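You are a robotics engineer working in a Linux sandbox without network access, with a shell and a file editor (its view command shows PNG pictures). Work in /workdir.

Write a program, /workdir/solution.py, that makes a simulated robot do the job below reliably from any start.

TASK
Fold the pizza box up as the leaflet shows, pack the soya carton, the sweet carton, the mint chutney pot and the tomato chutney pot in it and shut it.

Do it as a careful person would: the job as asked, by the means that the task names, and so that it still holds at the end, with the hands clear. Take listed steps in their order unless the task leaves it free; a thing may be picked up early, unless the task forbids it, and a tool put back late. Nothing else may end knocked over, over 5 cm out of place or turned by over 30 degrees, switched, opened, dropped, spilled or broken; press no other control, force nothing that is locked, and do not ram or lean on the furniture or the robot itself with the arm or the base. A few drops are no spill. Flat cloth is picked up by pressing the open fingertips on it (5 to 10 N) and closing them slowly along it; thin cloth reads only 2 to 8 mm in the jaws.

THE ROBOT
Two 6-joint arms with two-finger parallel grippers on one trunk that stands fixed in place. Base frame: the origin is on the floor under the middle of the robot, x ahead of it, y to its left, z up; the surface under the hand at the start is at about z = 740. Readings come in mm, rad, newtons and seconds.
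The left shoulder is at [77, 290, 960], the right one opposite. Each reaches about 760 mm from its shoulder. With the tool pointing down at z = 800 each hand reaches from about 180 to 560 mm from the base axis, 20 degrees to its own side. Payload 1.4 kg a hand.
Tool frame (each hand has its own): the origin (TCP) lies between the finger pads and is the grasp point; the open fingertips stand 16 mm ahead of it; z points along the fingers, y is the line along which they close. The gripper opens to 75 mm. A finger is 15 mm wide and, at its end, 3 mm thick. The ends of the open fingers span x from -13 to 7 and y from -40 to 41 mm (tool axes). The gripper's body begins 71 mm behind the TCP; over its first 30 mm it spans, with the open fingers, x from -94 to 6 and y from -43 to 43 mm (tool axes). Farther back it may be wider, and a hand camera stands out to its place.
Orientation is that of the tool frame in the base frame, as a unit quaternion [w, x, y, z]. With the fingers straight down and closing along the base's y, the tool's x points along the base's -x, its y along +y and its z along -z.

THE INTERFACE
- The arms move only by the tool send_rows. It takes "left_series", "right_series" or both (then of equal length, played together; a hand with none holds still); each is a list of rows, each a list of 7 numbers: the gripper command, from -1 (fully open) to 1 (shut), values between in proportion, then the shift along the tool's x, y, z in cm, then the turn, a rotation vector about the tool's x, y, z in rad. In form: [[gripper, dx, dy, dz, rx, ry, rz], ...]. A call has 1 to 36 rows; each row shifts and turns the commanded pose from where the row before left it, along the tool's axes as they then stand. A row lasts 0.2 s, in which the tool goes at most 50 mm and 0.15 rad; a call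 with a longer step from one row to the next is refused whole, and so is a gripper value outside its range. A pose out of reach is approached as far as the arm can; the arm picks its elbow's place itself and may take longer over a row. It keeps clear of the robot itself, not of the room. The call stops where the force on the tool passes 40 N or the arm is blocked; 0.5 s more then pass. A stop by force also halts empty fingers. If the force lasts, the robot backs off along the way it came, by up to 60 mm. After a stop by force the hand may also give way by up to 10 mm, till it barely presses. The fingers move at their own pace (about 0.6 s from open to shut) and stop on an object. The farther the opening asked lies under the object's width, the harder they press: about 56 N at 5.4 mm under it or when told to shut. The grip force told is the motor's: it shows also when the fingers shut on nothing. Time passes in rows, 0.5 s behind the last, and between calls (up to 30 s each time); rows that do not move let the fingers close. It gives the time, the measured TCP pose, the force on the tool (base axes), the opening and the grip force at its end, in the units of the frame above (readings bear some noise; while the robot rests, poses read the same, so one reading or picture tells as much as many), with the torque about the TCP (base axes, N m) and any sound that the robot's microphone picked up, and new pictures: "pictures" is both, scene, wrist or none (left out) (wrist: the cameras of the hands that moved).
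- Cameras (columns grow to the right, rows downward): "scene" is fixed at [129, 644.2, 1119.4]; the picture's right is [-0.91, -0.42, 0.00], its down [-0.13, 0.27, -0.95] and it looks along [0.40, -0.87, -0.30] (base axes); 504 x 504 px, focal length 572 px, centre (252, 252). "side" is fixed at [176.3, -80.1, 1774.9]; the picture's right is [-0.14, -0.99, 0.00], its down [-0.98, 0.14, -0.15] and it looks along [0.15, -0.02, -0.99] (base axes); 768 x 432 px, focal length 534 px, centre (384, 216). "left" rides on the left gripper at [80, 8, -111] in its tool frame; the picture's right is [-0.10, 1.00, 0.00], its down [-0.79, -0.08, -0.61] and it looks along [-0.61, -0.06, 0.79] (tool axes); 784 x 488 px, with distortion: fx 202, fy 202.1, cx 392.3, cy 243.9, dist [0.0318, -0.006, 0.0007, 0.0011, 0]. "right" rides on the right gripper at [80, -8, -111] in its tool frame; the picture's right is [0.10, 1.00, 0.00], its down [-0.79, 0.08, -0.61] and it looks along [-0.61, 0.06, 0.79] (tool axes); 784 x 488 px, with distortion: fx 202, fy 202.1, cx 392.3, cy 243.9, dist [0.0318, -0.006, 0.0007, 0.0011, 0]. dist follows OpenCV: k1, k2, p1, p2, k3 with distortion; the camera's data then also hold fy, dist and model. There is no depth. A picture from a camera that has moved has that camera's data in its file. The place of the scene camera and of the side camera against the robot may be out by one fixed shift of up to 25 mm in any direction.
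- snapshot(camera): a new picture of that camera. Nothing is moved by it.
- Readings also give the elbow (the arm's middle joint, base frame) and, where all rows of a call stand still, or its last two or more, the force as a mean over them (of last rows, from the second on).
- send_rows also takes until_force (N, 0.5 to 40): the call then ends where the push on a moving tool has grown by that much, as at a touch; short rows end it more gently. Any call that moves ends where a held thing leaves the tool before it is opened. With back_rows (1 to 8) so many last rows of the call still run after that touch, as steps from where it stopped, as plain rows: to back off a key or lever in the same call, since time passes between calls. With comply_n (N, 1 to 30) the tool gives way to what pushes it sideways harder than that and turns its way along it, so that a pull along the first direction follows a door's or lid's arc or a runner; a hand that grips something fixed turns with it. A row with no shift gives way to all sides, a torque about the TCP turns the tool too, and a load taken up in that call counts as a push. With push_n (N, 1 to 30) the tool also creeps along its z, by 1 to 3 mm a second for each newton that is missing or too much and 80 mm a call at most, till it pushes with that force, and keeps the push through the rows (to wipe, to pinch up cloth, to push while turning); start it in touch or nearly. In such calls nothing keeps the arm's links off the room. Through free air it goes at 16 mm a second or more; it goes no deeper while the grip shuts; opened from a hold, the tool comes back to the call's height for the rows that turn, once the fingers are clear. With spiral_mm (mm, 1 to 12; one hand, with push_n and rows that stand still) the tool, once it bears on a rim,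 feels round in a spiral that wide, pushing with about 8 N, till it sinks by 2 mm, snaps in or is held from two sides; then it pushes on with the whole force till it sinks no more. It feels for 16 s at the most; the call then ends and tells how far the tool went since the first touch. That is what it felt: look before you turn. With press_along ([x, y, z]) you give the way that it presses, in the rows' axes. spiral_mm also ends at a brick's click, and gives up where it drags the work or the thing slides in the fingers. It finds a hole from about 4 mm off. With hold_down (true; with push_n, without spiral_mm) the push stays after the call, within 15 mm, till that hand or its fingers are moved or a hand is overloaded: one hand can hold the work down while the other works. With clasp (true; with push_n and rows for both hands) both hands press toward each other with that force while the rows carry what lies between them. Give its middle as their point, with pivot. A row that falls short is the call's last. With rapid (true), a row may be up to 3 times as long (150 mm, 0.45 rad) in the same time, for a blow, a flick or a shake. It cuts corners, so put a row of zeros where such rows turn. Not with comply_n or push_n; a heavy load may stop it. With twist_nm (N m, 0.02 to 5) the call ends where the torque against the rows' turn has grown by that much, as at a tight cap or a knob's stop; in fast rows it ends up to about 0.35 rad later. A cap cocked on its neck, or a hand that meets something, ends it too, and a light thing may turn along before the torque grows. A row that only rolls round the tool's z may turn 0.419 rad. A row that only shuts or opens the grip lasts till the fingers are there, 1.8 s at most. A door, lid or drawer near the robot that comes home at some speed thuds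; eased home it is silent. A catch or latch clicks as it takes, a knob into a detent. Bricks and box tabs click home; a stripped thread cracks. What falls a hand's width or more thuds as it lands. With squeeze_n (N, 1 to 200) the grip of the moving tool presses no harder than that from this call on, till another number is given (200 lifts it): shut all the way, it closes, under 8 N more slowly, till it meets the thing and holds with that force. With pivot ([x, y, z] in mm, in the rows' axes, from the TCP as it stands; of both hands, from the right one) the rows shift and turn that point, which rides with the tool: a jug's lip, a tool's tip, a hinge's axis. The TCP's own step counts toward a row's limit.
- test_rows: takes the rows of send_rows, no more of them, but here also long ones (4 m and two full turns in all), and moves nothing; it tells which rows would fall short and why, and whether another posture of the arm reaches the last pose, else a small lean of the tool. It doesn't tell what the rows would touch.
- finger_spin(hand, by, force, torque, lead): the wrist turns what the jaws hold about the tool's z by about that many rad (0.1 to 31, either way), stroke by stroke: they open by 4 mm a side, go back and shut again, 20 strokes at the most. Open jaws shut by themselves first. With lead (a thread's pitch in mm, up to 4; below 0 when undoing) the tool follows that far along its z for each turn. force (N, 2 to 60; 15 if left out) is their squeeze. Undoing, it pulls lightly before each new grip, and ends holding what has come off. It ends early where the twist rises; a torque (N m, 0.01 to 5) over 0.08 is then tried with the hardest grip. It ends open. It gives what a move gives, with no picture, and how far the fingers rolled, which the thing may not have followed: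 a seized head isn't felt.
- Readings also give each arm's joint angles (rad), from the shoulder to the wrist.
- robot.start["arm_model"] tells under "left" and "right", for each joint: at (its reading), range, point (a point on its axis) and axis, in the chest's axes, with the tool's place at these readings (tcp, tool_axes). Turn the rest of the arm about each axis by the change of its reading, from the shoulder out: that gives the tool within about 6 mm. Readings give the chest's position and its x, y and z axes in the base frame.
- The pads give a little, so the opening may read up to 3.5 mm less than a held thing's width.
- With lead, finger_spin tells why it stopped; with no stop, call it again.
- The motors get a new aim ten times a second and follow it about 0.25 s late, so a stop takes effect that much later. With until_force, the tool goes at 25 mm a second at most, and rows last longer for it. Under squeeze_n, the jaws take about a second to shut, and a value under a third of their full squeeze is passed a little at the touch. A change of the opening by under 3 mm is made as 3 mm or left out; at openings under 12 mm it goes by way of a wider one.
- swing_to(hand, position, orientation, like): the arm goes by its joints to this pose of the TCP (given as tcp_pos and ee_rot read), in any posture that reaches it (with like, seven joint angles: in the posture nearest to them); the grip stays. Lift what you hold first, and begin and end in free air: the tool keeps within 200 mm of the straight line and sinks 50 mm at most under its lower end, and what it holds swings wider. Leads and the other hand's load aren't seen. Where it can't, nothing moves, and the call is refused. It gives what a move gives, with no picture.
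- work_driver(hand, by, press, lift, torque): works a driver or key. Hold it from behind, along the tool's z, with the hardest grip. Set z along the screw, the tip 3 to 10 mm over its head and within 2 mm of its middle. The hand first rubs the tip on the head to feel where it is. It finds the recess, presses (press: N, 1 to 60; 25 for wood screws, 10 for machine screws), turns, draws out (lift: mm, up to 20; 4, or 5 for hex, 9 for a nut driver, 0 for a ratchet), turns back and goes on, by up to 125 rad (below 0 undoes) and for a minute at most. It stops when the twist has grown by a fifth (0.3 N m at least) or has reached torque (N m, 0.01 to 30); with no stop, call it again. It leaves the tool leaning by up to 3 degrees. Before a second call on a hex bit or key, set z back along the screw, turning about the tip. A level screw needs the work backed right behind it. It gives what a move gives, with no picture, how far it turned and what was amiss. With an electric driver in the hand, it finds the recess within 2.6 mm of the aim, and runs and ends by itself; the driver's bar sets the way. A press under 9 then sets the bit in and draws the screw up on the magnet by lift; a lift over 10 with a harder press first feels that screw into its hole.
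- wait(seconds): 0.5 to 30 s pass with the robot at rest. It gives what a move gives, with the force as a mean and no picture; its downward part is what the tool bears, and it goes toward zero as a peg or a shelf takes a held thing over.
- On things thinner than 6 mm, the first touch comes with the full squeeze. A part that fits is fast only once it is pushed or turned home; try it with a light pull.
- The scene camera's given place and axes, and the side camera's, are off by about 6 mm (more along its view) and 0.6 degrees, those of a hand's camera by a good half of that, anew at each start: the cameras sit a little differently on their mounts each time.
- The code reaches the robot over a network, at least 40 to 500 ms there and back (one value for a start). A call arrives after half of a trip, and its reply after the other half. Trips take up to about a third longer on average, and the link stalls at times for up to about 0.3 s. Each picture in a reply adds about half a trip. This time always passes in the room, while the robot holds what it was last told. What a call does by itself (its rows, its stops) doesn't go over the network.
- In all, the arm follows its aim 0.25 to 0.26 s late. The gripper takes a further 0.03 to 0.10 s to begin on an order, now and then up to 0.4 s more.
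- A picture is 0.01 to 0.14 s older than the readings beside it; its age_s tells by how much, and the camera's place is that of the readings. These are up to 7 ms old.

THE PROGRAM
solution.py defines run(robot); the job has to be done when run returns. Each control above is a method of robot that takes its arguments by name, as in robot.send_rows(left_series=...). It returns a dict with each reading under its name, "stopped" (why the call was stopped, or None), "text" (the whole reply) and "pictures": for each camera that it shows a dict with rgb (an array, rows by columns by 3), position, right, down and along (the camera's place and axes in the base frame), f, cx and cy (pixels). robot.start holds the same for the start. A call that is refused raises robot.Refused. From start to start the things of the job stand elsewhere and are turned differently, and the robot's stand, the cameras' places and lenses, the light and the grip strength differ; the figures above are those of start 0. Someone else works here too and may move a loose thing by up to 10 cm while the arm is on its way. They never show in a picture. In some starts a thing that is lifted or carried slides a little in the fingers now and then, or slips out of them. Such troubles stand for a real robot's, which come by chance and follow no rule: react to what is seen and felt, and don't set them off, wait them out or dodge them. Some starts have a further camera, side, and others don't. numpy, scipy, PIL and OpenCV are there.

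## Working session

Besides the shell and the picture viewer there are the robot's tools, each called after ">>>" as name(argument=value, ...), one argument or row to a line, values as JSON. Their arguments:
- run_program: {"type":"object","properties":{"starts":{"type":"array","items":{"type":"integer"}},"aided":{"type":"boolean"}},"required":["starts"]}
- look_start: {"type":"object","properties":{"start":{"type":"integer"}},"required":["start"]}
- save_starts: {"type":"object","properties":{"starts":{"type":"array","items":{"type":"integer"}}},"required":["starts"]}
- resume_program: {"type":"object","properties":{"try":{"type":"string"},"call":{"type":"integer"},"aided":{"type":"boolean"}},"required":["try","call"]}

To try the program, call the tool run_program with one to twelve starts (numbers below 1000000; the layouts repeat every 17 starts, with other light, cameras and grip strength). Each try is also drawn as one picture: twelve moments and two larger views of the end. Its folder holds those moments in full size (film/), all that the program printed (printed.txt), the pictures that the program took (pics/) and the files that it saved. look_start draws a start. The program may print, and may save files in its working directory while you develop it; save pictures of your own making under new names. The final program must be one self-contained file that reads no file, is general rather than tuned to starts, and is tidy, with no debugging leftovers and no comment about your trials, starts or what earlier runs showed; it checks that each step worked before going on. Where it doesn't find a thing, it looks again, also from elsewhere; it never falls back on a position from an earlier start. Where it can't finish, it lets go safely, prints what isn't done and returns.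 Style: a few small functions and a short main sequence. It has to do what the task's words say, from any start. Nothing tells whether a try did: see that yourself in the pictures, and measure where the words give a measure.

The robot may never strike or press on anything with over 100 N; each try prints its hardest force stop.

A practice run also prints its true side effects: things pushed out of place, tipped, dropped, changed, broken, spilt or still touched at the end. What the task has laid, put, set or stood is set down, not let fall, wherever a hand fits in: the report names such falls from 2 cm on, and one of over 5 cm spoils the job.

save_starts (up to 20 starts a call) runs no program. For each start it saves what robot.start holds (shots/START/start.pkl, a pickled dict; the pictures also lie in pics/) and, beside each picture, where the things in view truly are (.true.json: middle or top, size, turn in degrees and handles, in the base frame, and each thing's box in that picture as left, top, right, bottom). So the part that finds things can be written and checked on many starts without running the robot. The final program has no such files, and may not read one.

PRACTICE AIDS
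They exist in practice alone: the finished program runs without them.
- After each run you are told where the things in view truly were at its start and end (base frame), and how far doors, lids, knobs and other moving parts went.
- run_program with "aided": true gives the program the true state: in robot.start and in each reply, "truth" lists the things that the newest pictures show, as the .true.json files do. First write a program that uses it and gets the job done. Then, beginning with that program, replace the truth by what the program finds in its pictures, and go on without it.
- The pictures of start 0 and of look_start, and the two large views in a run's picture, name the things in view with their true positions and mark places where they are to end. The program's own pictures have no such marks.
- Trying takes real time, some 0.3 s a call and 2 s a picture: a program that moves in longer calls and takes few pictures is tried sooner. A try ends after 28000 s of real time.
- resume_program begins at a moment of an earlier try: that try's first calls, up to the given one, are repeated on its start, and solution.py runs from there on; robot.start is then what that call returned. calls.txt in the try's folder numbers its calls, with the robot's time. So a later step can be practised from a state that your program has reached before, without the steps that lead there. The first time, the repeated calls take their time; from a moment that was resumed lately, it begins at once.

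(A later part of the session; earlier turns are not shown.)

```bash
cd /workdir && ls && ls src dev && wc -l src/*.py dev/*.py && cat mk && cat src/a_base.py src/b_box.py
```

```text
dev
mk
pics
pr
runs
shots
solution.py
src
start0
tmp
dev:
coll.py
e1.py
e2.py
e3.py
e4.py
e5.py
fit0.py
h.py
harness.py
kin.py
lib0.py
tail.py
vis.py
x.py
x1.py
x2.py

src:
a_base.py
b_box.py
c_vision.py
d_world.py
e_arm.py
f_survey.py
g_fold.py
  115 src/a_base.py
  104 src/b_box.py
  102 src/c_vision.py
  163 src/d_world.py
  194 src/e_arm.py
   55 src/f_survey.py
  114 src/g_fold.py
   20 dev/coll.py
   15 dev/e1.py
   11 dev/e2.py
   16 dev/e3.py
    5 dev/e4.py
    5 dev/e5.py
   60 dev/fit0.py
   48 dev/h.py
   56 dev/harness.py
   36 dev/kin.py
   18 dev/lib0.py
    8 dev/tail.py
   17 dev/vis.py
  122 dev/x.py
    9 dev/x1.py
    4 dev/x2.py
 1297 total
#!/usr/bin/env python3
# mk exp [run checkpoint [start]]
import sys,pickle,glob,os
os.chdir('/workdir'); st=None
if len(sys.argv)>2:
    d=glob.glob(f'runs/{int(sys.argv[2]):03d}_*'+(sys.argv[4] if len(sys.argv)>4 else ''))[0]; n,st=pickle.load(open(d+'/cps.pkl','rb'))[sys.argv[3]]; print(d[5:],n)
src=''.join(open(f).read() for f in sorted(glob.glob('src/[a-z]_*.py')))
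open('solution.py','w').write(src+f'\nSTATE={st!r}\n'+''.join(open(f'dev/{n}.py').read() for n in ['coll','harness',sys.argv[1]]))
compile(open('solution.py').read(),'solution.py','exec')
"""Folds the pizza box as its leaflet shows, packs the two cartons and the two pots in it and shuts it.

Lengths are in mm, forces in N; angles are in degrees, except for joint angles and rotation vectors.
The box frame lies on the table under the middle of the box's floor: y points to the lid, z up.
"""
from typing import NamedTuple

import cv2
import numpy as np
from scipy.optimize import least_squares
from scipy.spatial.transform import Rotation

TABLE = 740.0
EX, EY, EZ = np.eye(3)


class Stuck(Exception):
    """A step could not be done."""


class Stopped(Stuck):
    """The robot ended a move early."""


def vec(*values):
    return np.array(values, float)


def spin(rotvec):
    return cv2.Rodrigues(np.array(rotvec, float))[0]


def rotvec_of(R):
    return Rotation.from_matrix(R).as_rotvec()


def ry(degrees):
    return spin(np.radians(degrees) * EY)


def rz(degrees):
    return spin(np.radians(degrees) * EZ)


def sincos(degrees):
    return np.sin(np.radians(degrees)), np.cos(np.radians(degrees))


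def wrap(degrees):
    return (degrees + 180) % 360 - 180


def heading(direction):
    return np.degrees(np.arctan2(direction[1], direction[0]))


def down(yaw, lean=0.0, toward=0.0):
    """The tool pointing down with its x at the heading yaw, its top then leant toward a heading."""
    return rz(toward) @ ry(lean) @ rz(yaw - toward) @ np.diag([1.0, -1.0, -1.0])


# ---------------------------------------------------------------- kinematics

SIDE = {'left': 1.0, 'right': -1.0}
LIMITS = np.array([[-2.58, 3.02], [-1.53, 2.05], [0.30, 3.05], [-1.535, 1.535], [0.04, 3.10], [-2.059, 2.059]])
WRIST_TO_TCP = vec(44, 0, 166.3)
TIP = vec(0, 0, 16)


def links(hand):
    """Axis and offset of each joint, from the shoulder out."""
    s = SIDE[hand]
    return [(-s * EZ, vec(60, 300 * s, 960)), (EY, vec(20, 0, 0)), (EY, vec(0, 0, 264)),
            (EY, vec(-60, 0, 245)), (-s * EX, vec(0, 0, 74)), (EY, vec(0, 0, 0))]


def forward(hand, q, flaws=None):
    """TCP position, orientation and Jacobian at the joint angles q; flaws shift and turn each link."""
    p, R, points, axes = np.zeros(3), np.eye(3), [], []
    for i, (axis, offset) in enumerate(links(hand)):
        p = p + R @ offset
        if flaws is not None:
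            p, R = p + R @ flaws[i, :3], R @ spin(flaws[i, 3:])
        points.append(p)
        axes.append(R @ axis)
        R = R @ spin(q[i] * axis)
    R = R @ spin(SIDE[hand] * np.pi / 2 * EX)
    p = p + R @ WRIST_TO_TCP
    return p, R, np.vstack([np.cross(axes, p - np.array(points)).T, np.array(axes).T])


def inverse(hand, p, R):
    """Joint angles for a TCP pose, and the least margin to a joint's limit (negative out of reach)."""
    s, upper, lower = SIDE[hand], 264.0, 252.3
    wrist = p - R @ WRIST_TO_TCP - links(hand)[0][1]
    x, _, z = (rz(-heading(wrist)) @ R).T
    pitch = np.pi + np.arctan2(-z[0], -z[2])
    axis5 = vec(np.cos(pitch), 0, -np.sin(pitch))
    out = np.hypot(wrist[0], wrist[1]) - 20 - 74 * np.sin(pitch)
    up = wrist[2] - 74 * np.cos(pitch)
    span = np.hypot(out, up)
    bend = np.arccos(np.clip((span ** 2 - upper ** 2 - lower ** 2) / (2 * upper * lower), -1, 1))
    shoulder = np.arctan2(out, up) - np.arctan2(lower * np.sin(bend), upper + lower * np.cos(bend))
    elbow = bend + 0.2402
    q = vec(-s * np.radians(heading(wrist)), shoulder, elbow, pitch - shoulder - elbow,
            np.pi / 2 + s * np.arcsin(np.clip(z[1], -1, 1)), s * np.arctan2(np.cross(axis5, x) @ -z, axis5 @ x))
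    return q, min((q - LIMITS[:, 0]).min(), (LIMITS[:, 1] - q).min(), (upper + lower - span) / 20)


def reading(reply, hand):
    """The TCP pose as the motors tell it."""
    w, x, y, z = reply[hand + '_ee_rot']
    return vec(*reply[hand + '_tcp_pos']), Rotation.from_quat([x, y, z, w]).as_matrix()


# ---------------------------------------------------------------- the blank

HALF_CARD = 1.5


class Panel(NamedTuple):
    """A panel of the flat blank: its crease lies `at` mm along the direction `out`, which leads away from its parent."""
    parent: str
    out: np.ndarray
    at: float
    outline: np.ndarray


def blank_panels():
    """The panels by name, parents first; + and - tell the side of the box's x axis."""
    def whole(*half):
        return vec(*half, *[(-x, y) for x, y in reversed(half)])

    panels = {
        'floor': Panel('', EX, 0, whole((86.5, -91.5), (86.5, 91.5))),
        'front': Panel('floor', -EY, 91.5, whole((86.5, -141.6), (86.5, -91.5))),
        'top': Panel('front', -EY, 141.6, whole((84, -148.3), (84, -141.6))),
        'inner': Panel('top', -EY, 148.3, whole((30, -196), (32, -199), (63, -199), (65, -196), (80.5, -196), (84, -148.3))),
        'back': Panel('floor', EY, 91.5, whole((86.5, 91.5), (86.5, 141.2))),
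        'lid': Panel('back', EY, 141.2, whole((82, 141.2), (82, 314.7))),
        'flap': Panel('lid', EY, 314.7, whole((76.5, 314.7), (64.5, 356)))}
    ear = vec((89, 88.2), (134.8, 88.2), (134.8, 126), (124.5, 146.5), (89, 146.5))
    wing = vec((82, 147), (84, 147), (105, 160), (114, 172), (117, 178), (122.6, 191), (123.8, 196), (123.8, 291), (86, 306), (82, 306))
    for s, mark in ((1, '+'), (-1, '-')):
        panels['side' + mark] = Panel('floor', s * EX, 86.5, vec((86.5, -88.2), (136.5, -88.2), (136.5, 88.2), (86.5, 88.2)) * (s, 1))
        panels['front ear' + mark] = Panel('side' + mark, -EY, 88.2, ear * (s, -1))
        panels['back ear' + mark] = Panel('side' + mark, EY, 88.2, ear * (s, 1))
        panels['wing' + mark] = Panel('lid', s * EX, 82, wing * (s, 1))
    return panels


def blank_map():
    """The number of the panel at each square mm of the flat blank, counted from 1."""
    labels = np.zeros((800, 800), np.uint8)
    for number, panel in enumerate(PANELS.values(), 1):
        cv2.fillPoly(labels, [np.round(panel.outline + 400).astype(np.int32)], number)
    return labels


def edge_samples(outline, spacing=5.0):
    """Points along an outline and the outward normals there."""
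    points, normals = [], []
    hand = np.sign(cv2.contourArea(outline.astype(np.float32), True))
    for a, b in zip(outline, np.roll(outline, -1, 0)):
        length = np.linalg.norm(b - a)
        tx, ty = (b - a) / length
        for along in np.arange(3, length - 2.9, spacing):
            points.append((a[0] + along * tx, a[1] + along * ty, 0))
            normals.append((hand * ty, -hand * tx, 0))
    return vec(*points), vec(*normals)


PANELS = blank_panels()
CREASES = list(PANELS)[1:]
BLANK_MAP = blank_map()
EDGES = [edge_samples(panel.outline) for panel in PANELS.values()]
EDGE_POINT, EDGE_NORMAL = (np.vstack(part) for part in zip(*EDGES))
EDGE_PANEL = np.concatenate([[i] * len(points) for i, (points, _) in enumerate(EDGES)])


def panel_frames(angles):
    """For each panel the rotation and shift that take the flat blank into the box frame, at these crease angles."""
    frames = {'floor': (np.eye(3), HALF_CARD * EZ)}
    for name, angle in zip(CREASES, angles):
        parent, out, at, _ = PANELS[name]
        R, t = frames[parent]
        fold = spin(np.radians(angle) * vec(out[1], -out[0], 0))
        frames[name] = R @ fold, t + R @ (at * out - fold @ (at * out))
    return tuple(np.array(part) for part in zip(*frames.values()))


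def hits_box(angles, eye, points):
    """Which of the rays from the eye through the points meet the box."""
    hit = np.zeros(len(points), bool)
    for number, (R, t) in enumerate(zip(*panel_frames(angles)), 1):
        start, rays = (eye - t) @ R, (points - eye) @ R
        far = -start[2] / (rays[:, 2] + 1e-9)
        x, y = np.clip(start[:2] + far[:, None] * rays[:, :2] + 400.5, 0, 799).astype(int).T
        hit |= (far > 0) & (BLANK_MAP[y, x] == number)
    return hit


def silhouette(angles, eye):
    """The edge samples that show against the background: index, offset to the card's face, place and outward direction."""
    R, t = (part[EDGE_PANEL] for part in panel_frames(angles))
    points, normals = np.einsum('nij,nj->ni', R, EDGE_POINT) + t, np.einsum('nij,nj->ni', R, EDGE_NORMAL)
    outward = np.cross(np.cross(R[:, :, 2], normals), points - eye)
    outward *= (np.sign(np.sum(outward * normals, 1)) / np.linalg.norm(outward, axis=1))[:, None]
    face = HALF_CARD * np.sign(np.sum(outward * R[:, :, 2], 1))
    points = points + face[:, None] * R[:, :, 2]
    seen = np.flatnonzero(~hits_box(angles, eye, points + 2 * outward) & ~hits_box(angles, eye, points + 5 * outward))
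    return seen, face[seen], points[seen], outward[seen]


def edge_places(angles, index, face):
    R, t = (part[EDGE_PANEL[index]] for part in panel_frames(angles))
    return np.einsum('nij,nj->ni', R, EDGE_POINT[index] + face[:, None] * EZ) + t
```

```bash
cd /workdir && cat src/c_vision.py src/d_world.py
```

```text
# ---------------------------------------------------------------- pictures

CARD_OVER_TABLE = 0.26      # how much the card's log(red / blue) lies above the table's
UNSURE = 10.0               # a panel whose angle is in this much doubt is not used to place the box


def project(picture, pose, points):
    """Pixels of points, seen by a camera at pose = (position, axes); nan for what lies out of its sight."""
    x, y, z = np.moveaxis((points - pose[0]) @ pose[1], -1, 0)
    z = np.where(z > 0.39 * np.hypot(x, y), z, np.nan)
    x, y = x / z, y / z
    k1, k2, p1, p2, k3 = picture.get('dist', np.zeros(5))
    r2 = x * x + y * y
    k = 1 + r2 * (k1 + r2 * (k2 + r2 * k3))
    x, y = x * k + 2 * p1 * x * y + p2 * (r2 + 2 * x * x), y * k + p1 * (r2 + 2 * y * y) + 2 * p2 * x * y
    return np.stack([picture['f'] * x + picture['cx'], picture.get('fy', picture['f']) * y + picture['cy']], -1) - 0.5


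def colours_at(picture, pixels):
    """Smoothed colours at a grid of pixels; black outside the picture."""
    if 'smooth' not in picture:
        picture['smooth'] = cv2.GaussianBlur(picture['rgb'].astype(np.float32), (0, 0), 0.7)
    return cv2.remap(picture['smooth'], np.nan_to_num(pixels, nan=-9).astype(np.float32), None, cv2.INTER_LINEAR)


def brownness(colours):
    return np.log((colours[..., 0] + 4) / (colours[..., 2] + 4))


def table_grid(x0, x1, y0, y1, step, z):
    x, y = np.meshgrid(np.arange(x0, x1, step), np.arange(y0, y1, step))
    return np.dstack([x, y, np.full(x.shape, z)]).astype(float)


def find_edges(picture, pixels, normals, reach, limit):
    """For each pixel, how far along its normal the card ends and the table begins; nan where no such edge is near."""
    steps = np.arange(-reach - 4, reach + 4.1, 0.5)
    colours = colours_at(picture, pixels[:, None] + steps[None, :, None] * normals[:, None])
    brown, green = brownness(colours), colours[..., 1]
    inside, outside = np.s_[:, 3:-13], np.s_[:, 13:-3]
    fits = (brown[inside] > limit) & (brown[outside] < limit) & (brown[outside] > limit - 0.3) & (green.min(1, keepdims=True) > 1) \
        & (green[outside] > 0.75 * green[inside]) & (green[inside] > 0.3 * green[outside])
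    drop = np.where(fits, brown[inside] - brown[outside], 0)
    best = (np.minimum(drop, 0.3) * (1 - 0.3 * np.abs(steps[8:-8]) / reach)).argmax(1)
    rows, near = np.arange(len(best))[:, None], best[:, None] + np.arange(3, 14)
    window = colours[rows, near]
    slope = np.einsum('nkc,nc->nk', window[:, 2:] - window[:, :-2], window[:, -1] - window[:, 0]).clip(1e-3) ** 2
    return np.where(drop[rows[:, 0], best] > 0.14, np.sum(slope * steps[near[:, 1:-1]], 1) / slope.sum(1), np.nan)


def nudged(pose, change):
    return pose[0] + change[:3], spin(change[3:6]) @ pose[1]


def match_box(picture, pose, spread, angles, doubts, limit):
    """Fits the camera's pose (box frame, with covariance spread) and the crease angles to the box's outline.

    Returns the changes to both, their covariance and the share of each panel's outline that was found.
    """
    size = 6 + len(angles)
    root = np.zeros((size, size))
    root[:6, :6], root[6:, 6:] = np.linalg.cholesky(spread), np.diag(doubts)
    state, sure = np.zeros(size), {'floor': True}
    for name, doubt in zip(CREASES, doubts):
        sure[name] = doubt < UNSURE and sure[PANELS[name].parent]
    for reach in (20, 12, 7, 4, 3):
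        change = root @ state
        now = nudged(pose, change)
        index, face, points, outward = silhouette(angles + change[6:], now[0])
        pixels = project(picture, now, points)
        along = project(picture, now, points + np.cross(outward, points - now[0]) / 300) - pixels
        normals = along[:, ::-1] * (1, -1) / np.linalg.norm(along, axis=1, keepdims=True)
        normals *= np.sign(np.sum(normals * (project(picture, now, points + outward) - pixels), 1))[:, None]
        edges = find_edges(picture, pixels, normals, reach, limit)
        found = np.isfinite(edges) & np.array(list(sure.values()))[EDGE_PANEL[index]]
        targets = (pixels + edges[:, None] * normals)[found]

        def misses(trial):
            change = root @ trial
            seen = project(picture, nudged(pose, change), edge_places(angles + change[6:], index[found], face[found]))
            return np.nan_to_num(np.sum((seen - targets) * normals[found], 1))

        def costs(trial):
            scale, miss = max(0.6, reach / 6), misses(trial)
            return np.concatenate([np.sign(miss) * np.sqrt(np.log1p((miss / scale) ** 2)), trial])

        fit = least_squares(costs, state, max_nfev=15)
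        state = fit.x
    good = index[found][np.abs(misses(state)) < 1.2]
    support = {name: int(np.sum(EDGE_PANEL[good] == i)) for i, name in enumerate(PANELS)}
    return root @ state, root @ np.linalg.inv(fit.jac.T @ fit.jac) @ root.T, support


def fingertip_pixel(grey, guess):
    """The apex of the dark finger near a pixel: the middle of its topmost row that is four pixels wide."""
    zoom, (left, top) = 4, np.round(guess - 16).astype(int)
    patch = cv2.resize(grey[top:top + 40, left:left + 32], None, fx=zoom, fy=zoom, interpolation=cv2.INTER_LINEAR)
    dark = patch < (np.percentile(patch, 3) + np.percentile(patch, 70)) / 2
    row = max(np.flatnonzero(dark.sum(1) < 4 * zoom), default=0)
    return vec(left, top) + (vec(np.flatnonzero(dark[row]).mean() if dark[row].any() else np.nan, row) + 0.5) / zoom - 0.5


# ---------------------------------------------------------------- what is known

APEX = vec(7, 39.2, 12.5)    # the tool point at which fingertip_pixel finds an open finger
SLOTS = {'left': np.s_[3:45], 'right': np.s_[45:87], 'scene': np.s_[87:93], 'side': np.s_[93:99]}


class World:
    """A Kalman filter over the box's place and the flaws of both arms and all cameras, with the crease angles beside it."""

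    def __init__(self):
        self.state, sigma = np.zeros(99), np.ones(99)
        for hand in SIDE:
            flaws = [np.r_[[2.0] * 3, 0.005 + 0.04 * np.abs(axis)] for axis, _ in links(hand)] + [vec(4, 4, 4, 0.008, 0.008, 0.008)]
            flaws[0][:3] = 5
            sigma[SLOTS[hand]] = np.ravel(flaws)
        sigma[SLOTS['scene']] = sigma[SLOTS['side']] = vec(15, 15, 15, 0.012, 0.012, 0.012)
        self.spread = np.diag(sigma ** 2)
        self.angles, self.doubts = np.zeros(len(CREASES)), np.full(len(CREASES), 0.05)
        self.limits, self.support = {}, {}

    @property
    def origin(self):
        return vec(self.state[0], self.state[1], TABLE)

    @property
    def axes(self):
        return rz(self.state[2])

    def angle(self, crease):
        return self.angles[CREASES.index(crease)]

    def expect(self, crease, angle, doubt):
        self.angles[CREASES.index(crease)], self.doubts[CREASES.index(crease)] = angle, doubt
        NEW.add(crease)  #dev

    def loosen(self, shift=8.0, turn=3.0):
        """The box may have moved."""
        self.spread[:3], self.spread[:, :3] = 0, 0
        self.spread[:3, :3] = np.diag([shift, shift, turn]) ** 2

    def trust(self, hand):
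        """This arm's flaws are known well enough; no later picture is to change them."""
        self.spread[SLOTS[hand]], self.spread[:, SLOTS[hand]] = 0, 0

    def tool(self, hand, q, slack, state=None):
        """The true TCP pose at the joint readings q; slack tells to which side the shoulder's play was last taken up."""
        flaws = (self.state if state is None else state)[SLOTS[hand]].reshape(7, 6)
        weight = 8.6 * np.sin(q[1]) + 5.3 * np.sin(q[1] + q[2] - 0.24) + 1.5 * np.sin(q[1:4].sum())
        return forward(hand, q + vec(-0.0033 * slack, 0.0013 * (weight - 9), 0, 0, 0, 0), flaws)[:2]

    def camera(self, picture, state=None):
        """The true pose of the camera that took a picture."""
        flaw = (self.state if state is None else state)[SLOTS[picture['camera']]][-6:]
        position, axes = nudged(picture['mount'], flaw)
        if picture['camera'] not in SIDE:
            return position, axes
        p, R = self.tool(picture['camera'], picture['joints'], picture['slack'], state)
        return p + R @ position, R @ axes

    def camera_at_box(self, picture, state):
        position, axes = self.camera(picture, state)
        back = rz(-state[2])
        return back @ (position - vec(state[0], state[1], TABLE)), back @ axes

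    def slopes(self, measure, camera):
        """The Jacobian of a measure of the state that depends on the box and one camera."""
        value = measure(self.state)
        H = np.zeros((len(value), len(self.state)))
        for i in np.r_[0:3, SLOTS[camera]]:
            H[:, i] = (measure(self.state + 1e-4 * (np.arange(len(self.state)) == i)) - value) / 1e-4
        return H

    def learn_fingertips(self, pictures):
        """Ties a hand's camera to its open fingertips, from pictures with different backgrounds."""
        first = pictures[0]
        grey = np.max([cv2.GaussianBlur(picture['rgb'].astype(np.float32).mean(2), (0, 0), 0.5) for picture in pictures], 0)

        def apexes(state):
            return project(first, nudged(first['mount'], state[SLOTS[first['camera']]][-6:]), APEX * vec((1, 1, 1), (1, -1, 1))).ravel()

        miss = np.ravel([fingertip_pixel(grey, guess) for guess in apexes(self.state).reshape(2, 2)]) - apexes(self.state)
        if np.all(np.abs(miss) < 14):
            H = self.slopes(apexes, first['camera'])
            gain = self.spread @ H.T @ np.linalg.inv(H @ self.spread @ H.T + 0.4 ** 2 * np.eye(4))
            self.state, self.spread = self.state + gain @ miss, self.spread - gain @ H @ self.spread

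    def card_limit(self, picture):
        """The brownness that parts card from table in this camera's pictures."""
        if picture['camera'] not in self.limits:
            colours = colours_at(picture, project(picture, self.camera(picture), table_grid(220, 560, -560, 400, 4, TABLE)))
            lit = colours[..., 1] > 0.6 * np.percentile(colours[..., 1], 80)
            counts, bins = np.histogram(brownness(colours[lit]), np.arange(-0.3, 1.0, 0.02))
            counts = np.convolve(counts, [1, 2, 3, 2, 1], 'same')
            gap = round(CARD_OVER_TABLE / 0.02)
            self.limits[picture['camera']] = bins[np.argmax(counts[:-gap] * np.sqrt(counts[gap:]))] + 0.01 + CARD_OVER_TABLE / 2
        return self.limits[picture['camera']]

    def votes(self, picture, grid):
        """For points of the table: 1 where the picture shows card toward them, -1 where it doesn't, 0 where it can't tell."""
        colours = colours_at(picture, project(picture, self.camera(picture), grid))
        above = brownness(colours) - self.card_limit(picture)
        lit = colours[..., 1] > 0.45 * np.percentile(colours[..., 1][colours[..., 1] > 0], 80)
        return (lit * np.where((above > 0) & (above < 0.3), 1, -1)).astype(np.float32)

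    def search(self, picture, turns):
        """Puts the box where its shape best covers the card in a picture, trying these turns of it."""
        grid, patch = table_grid(-240, 1040, -880, 680, 4, TABLE), table_grid(-400, 400, -400, 400, 4, 0)
        votes, eye, best = self.votes(picture, grid), self.camera_at_box(picture, self.state)[0], (-np.inf,)
        shape = hits_box(self.angles, eye, patch.reshape(-1, 3)).reshape(patch.shape[:2]).astype(np.float32)
        shape = 1.5 * shape - 0.5 * cv2.dilate(shape, np.ones((11, 11)))
        for yaw in self.state[2] + turns:
            turned = cv2.warpAffine(shape, cv2.getRotationMatrix2D((100, 100), -yaw, 1), shape.shape)
            _, score, _, (column, row) = cv2.minMaxLoc(cv2.matchTemplate(votes, turned, cv2.TM_CCORR))
            best = max(best, (score, *grid[row + 100, column + 100, :2], yaw))
        self.state[:3] = best[1:]
        self.loosen(25, 6)

    def read_creases(self, picture):
        """Gives each crease in doubt the angle at which the box's shape best covers the card in a picture."""
        patch, eye = table_grid(-260, 260, -300, 420, 4, 0), self.camera_at_box(picture, self.state)[0]
        votes = self.votes(picture, self.origin + patch @ self.axes.T).ravel()
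        rays, votes = patch.reshape(-1, 3)[votes != 0], votes[votes != 0]
        for i in np.flatnonzero(self.doubts >= UNSURE):
            tries = np.arange(max(0, self.angles[i] - 2.5 * self.doubts[i]), self.angles[i] + 2.5 * self.doubts[i], 3.0)
            scores = [votes[hits_box(np.where(np.arange(len(CREASES)) == i, angle, self.angles), eye, rays)].sum() for angle in tries]
            self.angles[i], self.doubts[i] = tries[np.argmax(scores - ((tries - self.angles[i]) / self.doubts[i]) ** 2)], 4.0

    def see(self, picture, least=40):
        """Updates everything from the box's outline in a picture, if enough of that is found; tells whether it was."""
        def away_from(pose):
            def measure(state):
                position, axes = self.camera_at_box(picture, state)
                return np.r_[position - pose[0], rotvec_of(axes @ pose[1].T)]
            return measure

        noise = np.diag(vec(0.7, 0.7, 0.7, 0.0025, 0.0025, 0.0025) ** 2)
        guess = self.camera_at_box(picture, self.state)
        H = self.slopes(away_from(guess), picture['camera'])
        before = H @ self.spread @ H.T + noise
        change, after, self.support = match_box(picture, guess, before, self.angles, self.doubts, self.card_limit(picture))
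        if sum(self.support.values()) < least:
            return False
        start, measure = self.state, away_from(nudged(guess, change))
        for _ in range(3):
            H = self.slopes(measure, picture['camera'])
            gain = self.spread @ H.T @ np.linalg.inv(H @ self.spread @ H.T + noise)
            self.state = start + gain @ (H @ (self.state - start) - measure(self.state))
        settled = np.eye(len(start)) - gain @ H
        self.spread = settled @ self.spread @ settled.T + gain @ (noise + after[:6, :6]) @ gain.T
        self.angles, self.doubts = self.angles + change[6:], np.sqrt(np.diag(after)[6:])
        return True


def labelled(picture, camera, reply, slack=0.0):
    """A picture with what World needs to know of it: its camera, that camera's mount and the arm's joints."""
    position = vec(*picture['position'])
    u, _, vt = np.linalg.svd(vec(picture['right'], picture['down'], picture['along']).T)
    if camera not in SIDE:
        return dict(picture, camera=camera, mount=(position, u @ vt))
    p, R = reading(reply, camera)
    return dict(picture, camera=camera, mount=((position - p) @ R, R.T @ u @ vt), joints=inverse(camera, p, R)[0], slack=slack)
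```

```bash
cd /workdir && cat src/e_arm.py src/f_survey.py src/g_fold.py
```

```text
# ---------------------------------------------------------------- the arms

GIVE = 1 / vec(80, 80, 80, 10, 10, 10)          # rad per N m by which each motor gives way
FLEX = vec(1, 1, 1.7, 6, 6, 6) / 1000           # rad per N m by which each joint bends, unseen by its motor
STICKING = vec(6, 12, 13, 8, 7, 7) / 1000       # rad by which each joint trails its command
OPEN = 75.0
NO_FORCE = np.zeros(3)
SHELF = (192, 865)          # the robot's own shelf ends before this x and below this z; no command may enter it
HAND_CORNERS = vec((7, 26, -55), (7, -26, -55), (-99, 15, -65), (-99, -15, -65), (103, 0, -118))    # with the jaws shut


class Aim(NamedTuple):
    """A true TCP pose, the jaws' opening (None keeps it) and the force to exert at the tool point `at`; base frame."""
    p: np.ndarray
    R: np.ndarray
    jaws: float = None
    force: np.ndarray = NO_FORCE
    at: np.ndarray = TIP


def tip_at(point, R, jaws=None):
    return Aim(vec(*point) - R @ TIP, R, jaws)


class Arm:
    """Moves one soft arm to true poses: it allows for the arm's flaws, its friction and its give under a load."""

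    def __init__(self, job, hand):
        self.job, self.world, self.hand = job, job.world, hand
        self.lag = np.array([-STICKING, STICKING])
        self.slack, self.jaws, self.force, self.at = np.zeros(6), OPEN, NO_FORCE, TIP
        self.meant, self.command = self.joints, None

    @property
    def joints(self):
        return inverse(self.hand, *reading(self.job.reply, self.hand))[0]

    @property
    def width(self):
        return self.job.reply[self.hand + '_gripper_width']

    @property
    def grip(self):
        return self.job.reply[self.hand + '_grip_force']

    def torques(self, q, force, lever):
        return forward(self.hand, q)[2].T @ np.r_[force, np.cross(lever, force)] / 1000

    def pose(self, q=None):
        """The true TCP pose at some joint readings of the unloaded arm, or else now."""
        if q is None:
            q = self.joints - FLEX * self.torques(self.joints, self.force, reading(self.job.reply, self.hand)[1] @ self.at)
        return self.world.tool(self.hand, q, self.slack[0])

    def point(self, on=TIP):
        """Where a point of the tool is, in the box frame."""
        p, R = self.pose()
        return (p + R @ on - self.world.origin) @ self.world.axes

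    def solve(self, p, R):
        """The joint readings at a true pose, and their margin."""
        shift, turn = np.zeros(3), np.eye(3)
        for _ in range(4):
            q, margin = inverse(self.hand, p + shift, turn @ R)
            (p_read, R_read), (p_true, R_true) = forward(self.hand, q)[:2], self.pose(q)
            shift, turn = p_read - p_true, R_read @ R_true.T
        return q, margin

    def margin(self, *aims):
        return min(self.solve(aim.p, aim.R)[1] for aim in aims)

    def swing(self, aim):
        """Goes to an aim through free air, whatever was commanded before."""
        q = self.solve(aim.p, aim.R)[0]
        self.slack = np.clip((q - self.joints) / STICKING, -1, 1)
        self.meant, self.force, self.command = q, NO_FORCE, forward(self.hand, q)[:2]
        self.job.call('swing_to', hand=self.hand, position=self.command[0].tolist(),
                      orientation=np.roll(Rotation.from_matrix(self.command[1]).as_quat(), 1).tolist(), like=np.insert(q, 2, 0).tolist())

    def rows_to(self, q, jaws, force, lever):
        """The rows that take the command on, so that the joints will read q under this force."""
        self.slack = np.clip(self.slack + 2 * (q - self.meant) / STICKING, -1, 1)
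        for _ in range(4):
            p, R, _ = forward(self.hand, q + self.lag.mean(0) + self.slack * (self.lag[1] - self.lag[0]) / 2
                              + (GIVE + FLEX) * self.torques(q, force, lever))
            corners = p + (HAND_CORNERS + np.sign(HAND_CORNERS) * jaws / 2 * EY) @ R.T
            too_near = max([0, *(SHELF[0] - corners[corners[:, 2] < SHELF[1], 0])])
            if too_near < 1:
                break
            force = force + too_near / 7 * EX
        p0, R0 = self.command
        turn = rotvec_of(R0.T @ R)
        count = int(max(np.linalg.norm(p - p0) / 49, np.linalg.norm(turn) / 0.149)) + 1
        self.meant, self.command = q, (p, R)
        return [[float(np.clip(1 - 2 * jaws / OPEN, -1, 1)), *((p - p0) @ R0 @ spin(turn * i / count) / count / 10).tolist(),
                 *(turn / count).tolist()] for i in range(count)]

    def plan(self, aim, step, turn, by_joints):
        """The rows to an aim, in a straight line for the tool point that it names, or else by the joints."""
        (p0, R0), q0, jaws0, force0, at0 = self.pose(self.meant), self.meant, self.jaws, self.force, self.at
        q1 = self.solve(aim.p, aim.R)[0]
        self.jaws, self.force, self.at = jaws0 if aim.jaws is None else aim.jaws, aim.force, aim.at
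        start, end, whole = p0 + R0 @ aim.at, aim.p + aim.R @ aim.at, rotvec_of(R0.T @ aim.R)
        load = np.linalg.norm(aim.force - force0) + np.linalg.norm(np.cross(R0 @ (aim.at - at0), force0)) / 100
        count = 1 + int(max(np.linalg.norm(aim.p - p0) / step, np.linalg.norm(whole) / turn, load / 3,
                            by_joints * np.abs(q1 - q0).max() / turn))
        rows = []
        for share in np.arange(1, count + 1) / count:
            R = R0 @ spin(share * whole)
            q = q0 + share * (q1 - q0) if by_joints else self.solve(start + share * (end - start) - R @ aim.at, R)[0]
            jaws, force, at = (old + share * (new - old) for old, new in ((jaws0, self.jaws), (force0, aim.force), (at0, aim.at)))
            rows += self.rows_to(q, jaws, force, R @ at)
            check_hands(self, q)  #dev
        return rows

    def move(self, *aims, step=35, turn=0.11, by_joints=False, free=False, rest=0, **options):
        """Moves through aims; free says that nothing is touched at the end, so that the friction can be learnt."""
        if self.margin(*aims) < 0:
            raise Stuck(f'the {self.hand} hand cannot reach {aims[-1].p.round()}')
        before = self.joints
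        if (aims[0].jaws or 0) > self.width:
            self.jaws = max(self.jaws, self.width)
        rows = [row for aim in aims for row in self.plan(aim, step, turn, by_joints)]
        rows += [[rows[-1][0], 0, 0, 0, 0, 0, 0]] * rest
        pictures = options.pop('pictures', 'none')
        for first in range(0, len(rows), 36):
            reply = self.job.call('send_rows', **{self.hand + '_series': rows[first:first + 36]}, **options,
                                  pictures=pictures if first + 36 >= len(rows) else 'none')
            if reply['stopped'] or any('out of reach' in key for key in reply):
                self.swing(Aim(*self.pose()))
                raise Stopped(f'the {self.hand} hand was stopped: {reply["stopped"]}')
        if free:
            self.learn_friction(before)

    def learn_friction(self, before):
        trail = inverse(self.hand, *self.command)[0] - self.joints
        for joint, (way, moved) in enumerate(zip(self.slack, self.joints - before)):
            end = int(way > 0)
            if abs(way) > 0.95 and (way * moved > 0.003 or way * trail[joint] > way * self.lag[end, joint]):
                self.lag[end, joint] = np.clip(trail[joint], -0.04, 0.04)

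    def settle(self, aim, tolerance=1.0):
        """Creeps up on an aim in free air."""
        for _ in range(4):
            p, R = self.pose()
            if np.linalg.norm(p + R @ aim.at - aim.p - aim.R @ aim.at) < tolerance:
                break
            error = self.solve(aim.p, aim.R)[0] - self.joints
            self.slack = np.where(np.abs(error) > 0.002, np.sign(error), self.slack)
            self.move(aim, free=True)

    def travel(self, aim, height=TABLE + 130, **options):
        """Up to a height of the TCP, over to an aim and down to it."""
        way = [Aim(*self.pose(self.meant)), aim]
        lifted = [stop._replace(p=vec(*stop.p[:2], height)) for stop in way if stop.p[2] < height - 1]
        self.move(*lifted, aim, by_joints=True, free=True, turn=0.14, **options)

    def withdraw(self, jaws=OPEN, height=TABLE + 90):
        """Lets go and rises straight up."""
        p, R = self.pose()
        self.move(Aim(p, R, jaws), rest=2, squeeze_n=200)
        self.move(Aim(vec(p[0], p[1], max(p[2], height)), R), step=15, free=True)

    def park(self):
        s = SIDE[self.hand]
        self.travel(Aim(vec(250, 400 * s, 950), down(180 + 15 * s), OPEN))

    def picture(self, aim=None, **options):
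        """A picture of the hand's camera, from an aim or from where it is."""
        if aim is None:
            reply = self.job.robot.snapshot(camera=self.hand)
        else:
            self.travel(aim, rest=2, pictures='wrist', **options)
            reply = self.job.reply
        return labelled(reply['pictures'][self.hand], self.hand, self.job.reply, self.slack[0])


class Job:
    """The robot, its last readings and what is known of the box."""

    def __init__(self, robot):
        self.robot, self.reply, self.world = robot, robot.start, World()
        self.left, self.right = Arm(self, 'left'), Arm(self, 'right')

    def call(self, control, **arguments):
        self.reply = getattr(self.robot, control)(**arguments)
        return self.reply

    def aim(self, point, R, jaws=None, force=NO_FORCE, on=TIP, at=None):
        """The aim that puts the tool point `on` at a point; point, orientation and force are given in the box frame."""
        origin, axes = self.world.origin, self.world.axes
        return Aim(origin + axes @ (vec(*point) - R @ on), axes @ R, jaws, axes @ vec(*force), on if at is None else at)


# ---------------------------------------------------------------- finding the box

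VIEWS = {'right': [((360, -200, 900), (180, 20, 180)), ((390, -140, 850), (115, 15, 90)), ((290, -160, 840), (135, 10, 0)),
                   ((430, -260, 840), (200, 25, 200)), ((380, -300, 850), (260, 15, 270)), ((300, -260, 830), (230, 5, 0))],
         'left': [((330, 60, 900), (130, 20, 130)), ((380, 20, 850), (80, 25, 110)), ((270, 60, 850), (70, 12, 0)),
                  ((370, 70, 860), (120, 5, 90)), ((280, 0, 840), (170, 10, 120)), ((300, -30, 840), (210, 15, 120))]}


def survey(arm, turns):
    """Looks at the box from several sides, which also shows the arm's flaws."""
    world = arm.world
    pictures = [arm.picture(tip_at(point, down(*way), OPEN), height=0) for point, way in VIEWS[arm.hand]]
    world.learn_fingertips(pictures)
    seen = 0
    for picture in pictures:
        if not seen:
            world.search(picture, turns)
        seen += world.see(picture, 80)
        D('view', sum(world.support.values()), world.state[:3], quiet=True)  #dev
    if seen < 3:
        raise Stuck('the blank was not found')
    world.trust(arm.hand)


def overhead(job, x, y, height=250):
    """The aim that has a hand's camera over a point of the box, with the whole box in its view."""
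    return job.aim((x, y, height), down(0, 14, 0), OPEN, on=vec(80, 0, -111))


def look(arm, *views):
    """Finds the box, and the angles of the creases that are in doubt; a further view is taken only if need be."""
    world = arm.world
    for view in (*views, overhead(arm.job, 25, 30), overhead(arm.job, 60, 110, 290)):
        if arm.margin(view) < 0:
            continue
        picture, state = arm.picture(view), world.state.copy()
        world.search(picture, np.arange(-20, 21, 4.0))
        if world.see(picture, 70):
            if world.doubts.max() >= UNSURE:
                world.read_creases(picture)
                world.see(picture, 70)
            D('look', sum(world.support.values()), world.state[:3], *[f'{n}:{a:.0f}' for n, a, d in zip(CREASES, world.angles, world.doubts) if n in NEW])  #dev
            NEW.clear()  #dev
            return picture
        world.state = state
    raise Stuck('the box is out of sight')


def begin(job):
    """Takes both hands out of each other's way."""
    for arm in sorted((job.left, job.right), key=lambda arm: -SIDE[arm.hand] * arm.pose()[0][1]):
        s = SIDE[arm.hand]
        arm.swing(Aim(vec(250, 400 * s, 950), down(180 + 15 * s)))


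# ---------------------------------------------------------------- creasing with one hand

PRESS = 24.0
HAND_LENGTH = 256.0         # from the wrist to the fingertips
WRIST_TORQUE = 3800.0       # N mm that the wrist bears without being taken for blocked
CLEAR = 62.0                # a fingertip this high passes over the walls


class Straddle:
    """A hand whose inner finger stands on the card and holds it down, while its outer finger moves a panel.

    `out` is the heading from the inner to the outer finger. A positive lean raises the outer finger,
    a positive roll swings it toward the fingers' narrow edge.
    """

    def __init__(self, arm, foot, out, sense=None):
        self.arm, self.job, self.foot, self.out = arm, arm.job, vec(foot[0], foot[1], 2.5), out
        self.sense = sense or min((1, -1), key=lambda s: abs(arm.solve(*self.job.aim(self.foot, down(out + 90 * s))[:2])[0][5]))

    def aim(self, lean, width, jaws=None, roll=0, lift=None, drag=2.0):
        """The aim at this lean and width of the jaws: pressing as hard as the wrist bears, or else lifted."""
        out, (s, c) = self.out + self.sense * roll, sincos(lean)
        press = min(PRESS, (WRIST_TORQUE - drag * HAND_LENGTH * c) / (HAND_LENGTH * abs(s) + width * c / 2 + 1))
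        force = -press * EZ - drag * rz(out) @ EX if lift is None else NO_FORCE
        return self.job.aim(self.foot + (lift or 0) * EZ, down(out + 90 * self.sense, -lean, out), jaws, force,
                            TIP - self.sense * width / 2 * EY)

    def say(self, tag):  #dev
        D(tag, *[(self.arm.point(TIP + k * self.sense * self.arm.width / 2 * EY) - self.foot) @ rz(self.out) for k in (-1, 1)], 'w', self.arm.width, round(self.arm.grip), 'F', round(np.linalg.norm(self.job.reply[self.arm.hand + '_force'])))  #dev

    def lean(self):
        return np.degrees(np.arcsin(self.sense * self.arm.pose()[1][2, 1]))

    def plant(self, lean=1):
        high, low = (self.aim(lean, OPEN, OPEN, lift=lift) for lift in (CLEAR, 7))
        self.arm.travel(high, height=0)
        self.arm.settle(high, 2)
        self.arm.move(low, step=15, free=True)
        self.arm.settle(low, 1.5)
        self.arm.move(self.aim(lean, OPEN, lift=-2), self.aim(lean, OPEN), step=4)

    def stand(self, lean, jaws=None, drag=2.0, width=None, **options):
        """Leans about the planted finger and works the jaws."""
        self.arm.move(self.aim(lean, width or self.arm.width, jaws, drag=drag), turn=0.05, **options)

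    def close(self, lean, least, squeeze=10):
        """Closes on the panel, keeping the planted finger in its place, till the jaws stand."""
        for _ in range(10):
            width = self.arm.width
            self.stand(lean, least, 3, squeeze_n=squeeze)
            if self.arm.width > width - 1 or self.arm.width < least + 1:
                break
        self.say('close')  #dev

    def catch_flat_edge(self):
        """Takes the edge of a flat panel with the very tip of the outer finger, and raises it a little."""
        for lean in (-2.5, -3.2, -3.9, -4.6):
            self.stand(lean)
            if self.lean() < -1.9:
                break
        self.close(lean, OPEN - 19)
        self.stand(lean, self.arm.width - 6, 4, squeeze_n=16)
        self.stand(16, None, 5)
        self.say('first')  #dev

    def stroke(self, least):
        """Takes a raised edge on the outer finger's pad, leans over with it and closes to that width."""
        self.close(-1, least)
        self.stand(30, least, 3, max(least, self.arm.width - 8))
        self.say('lean')  #dev
        self.close(30, least)

    def leave(self):
        self.stand(min(self.lean(), 10), OPEN, width=OPEN, squeeze_n=200)
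        self.arm.move(self.aim(3, OPEN, lift=8), self.aim(0, OPEN, lift=CLEAR), step=15, free=True)


def bend(arm, crease, goal, along=0.0):
    """Works a level crease, at a place along it, till its panel rests at about the goal's angle."""
    job, world, panel = arm.job, arm.world, PANELS[crease]
    hinge, length = panel.at * panel.out + along * np.abs(np.cross(panel.out, EZ)), (panel.outline @ panel.out[:2]).max() - panel.at
    for _ in range(9):
        look(arm, overhead(job, 25, 0.6 * hinge[1] + 20))
        rest = world.angle(crease)
        if rest > goal:
            return
        inset = min(58, OPEN - 5 - length * sincos(rest)[1])
        hand = Straddle(arm, hinge - inset * panel.out, heading(panel.out))
        try:
            hand.plant()
            if rest < 5:
                hand.catch_flat_edge()
            else:
                hand.stroke(0.87 * inset - 0.4 * max(0, inset - 15))
            hand.leave()
        except Stopped:
            arm.withdraw()
        world.expect(crease, rest + 20, 20)
    raise Stuck(f'the {crease} panel does not stay up')


def turn_ear(arm, side, end):
    """Sweeps an ear round its upright crease, far enough for it to stay turned in."""
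    hand = Straddle(arm, (17 * side, 88 * end), 90 - 90 * side, -side * end)
    sweep = [hand.aim(6, width, width, roll, drag=drag) for roll, width, drag in
             ((-22, OPEN, 2), (-22, 52, 3), (-10, 42, 2), (10, 43, 0), (22, 49, -2))]
    hand.plant(5)
    hand.say('ear')  #dev
    for a in sweep + sweep[-2:0:-1]:
        arm.move(a, turn=0.06, step=4, squeeze_n=200)
        hand.say('ear')  #dev
    arm.move(*(hand.aim(6, 52, roll=-22, lift=lift) for lift in (5, CLEAR)), step=15, free=True)
```

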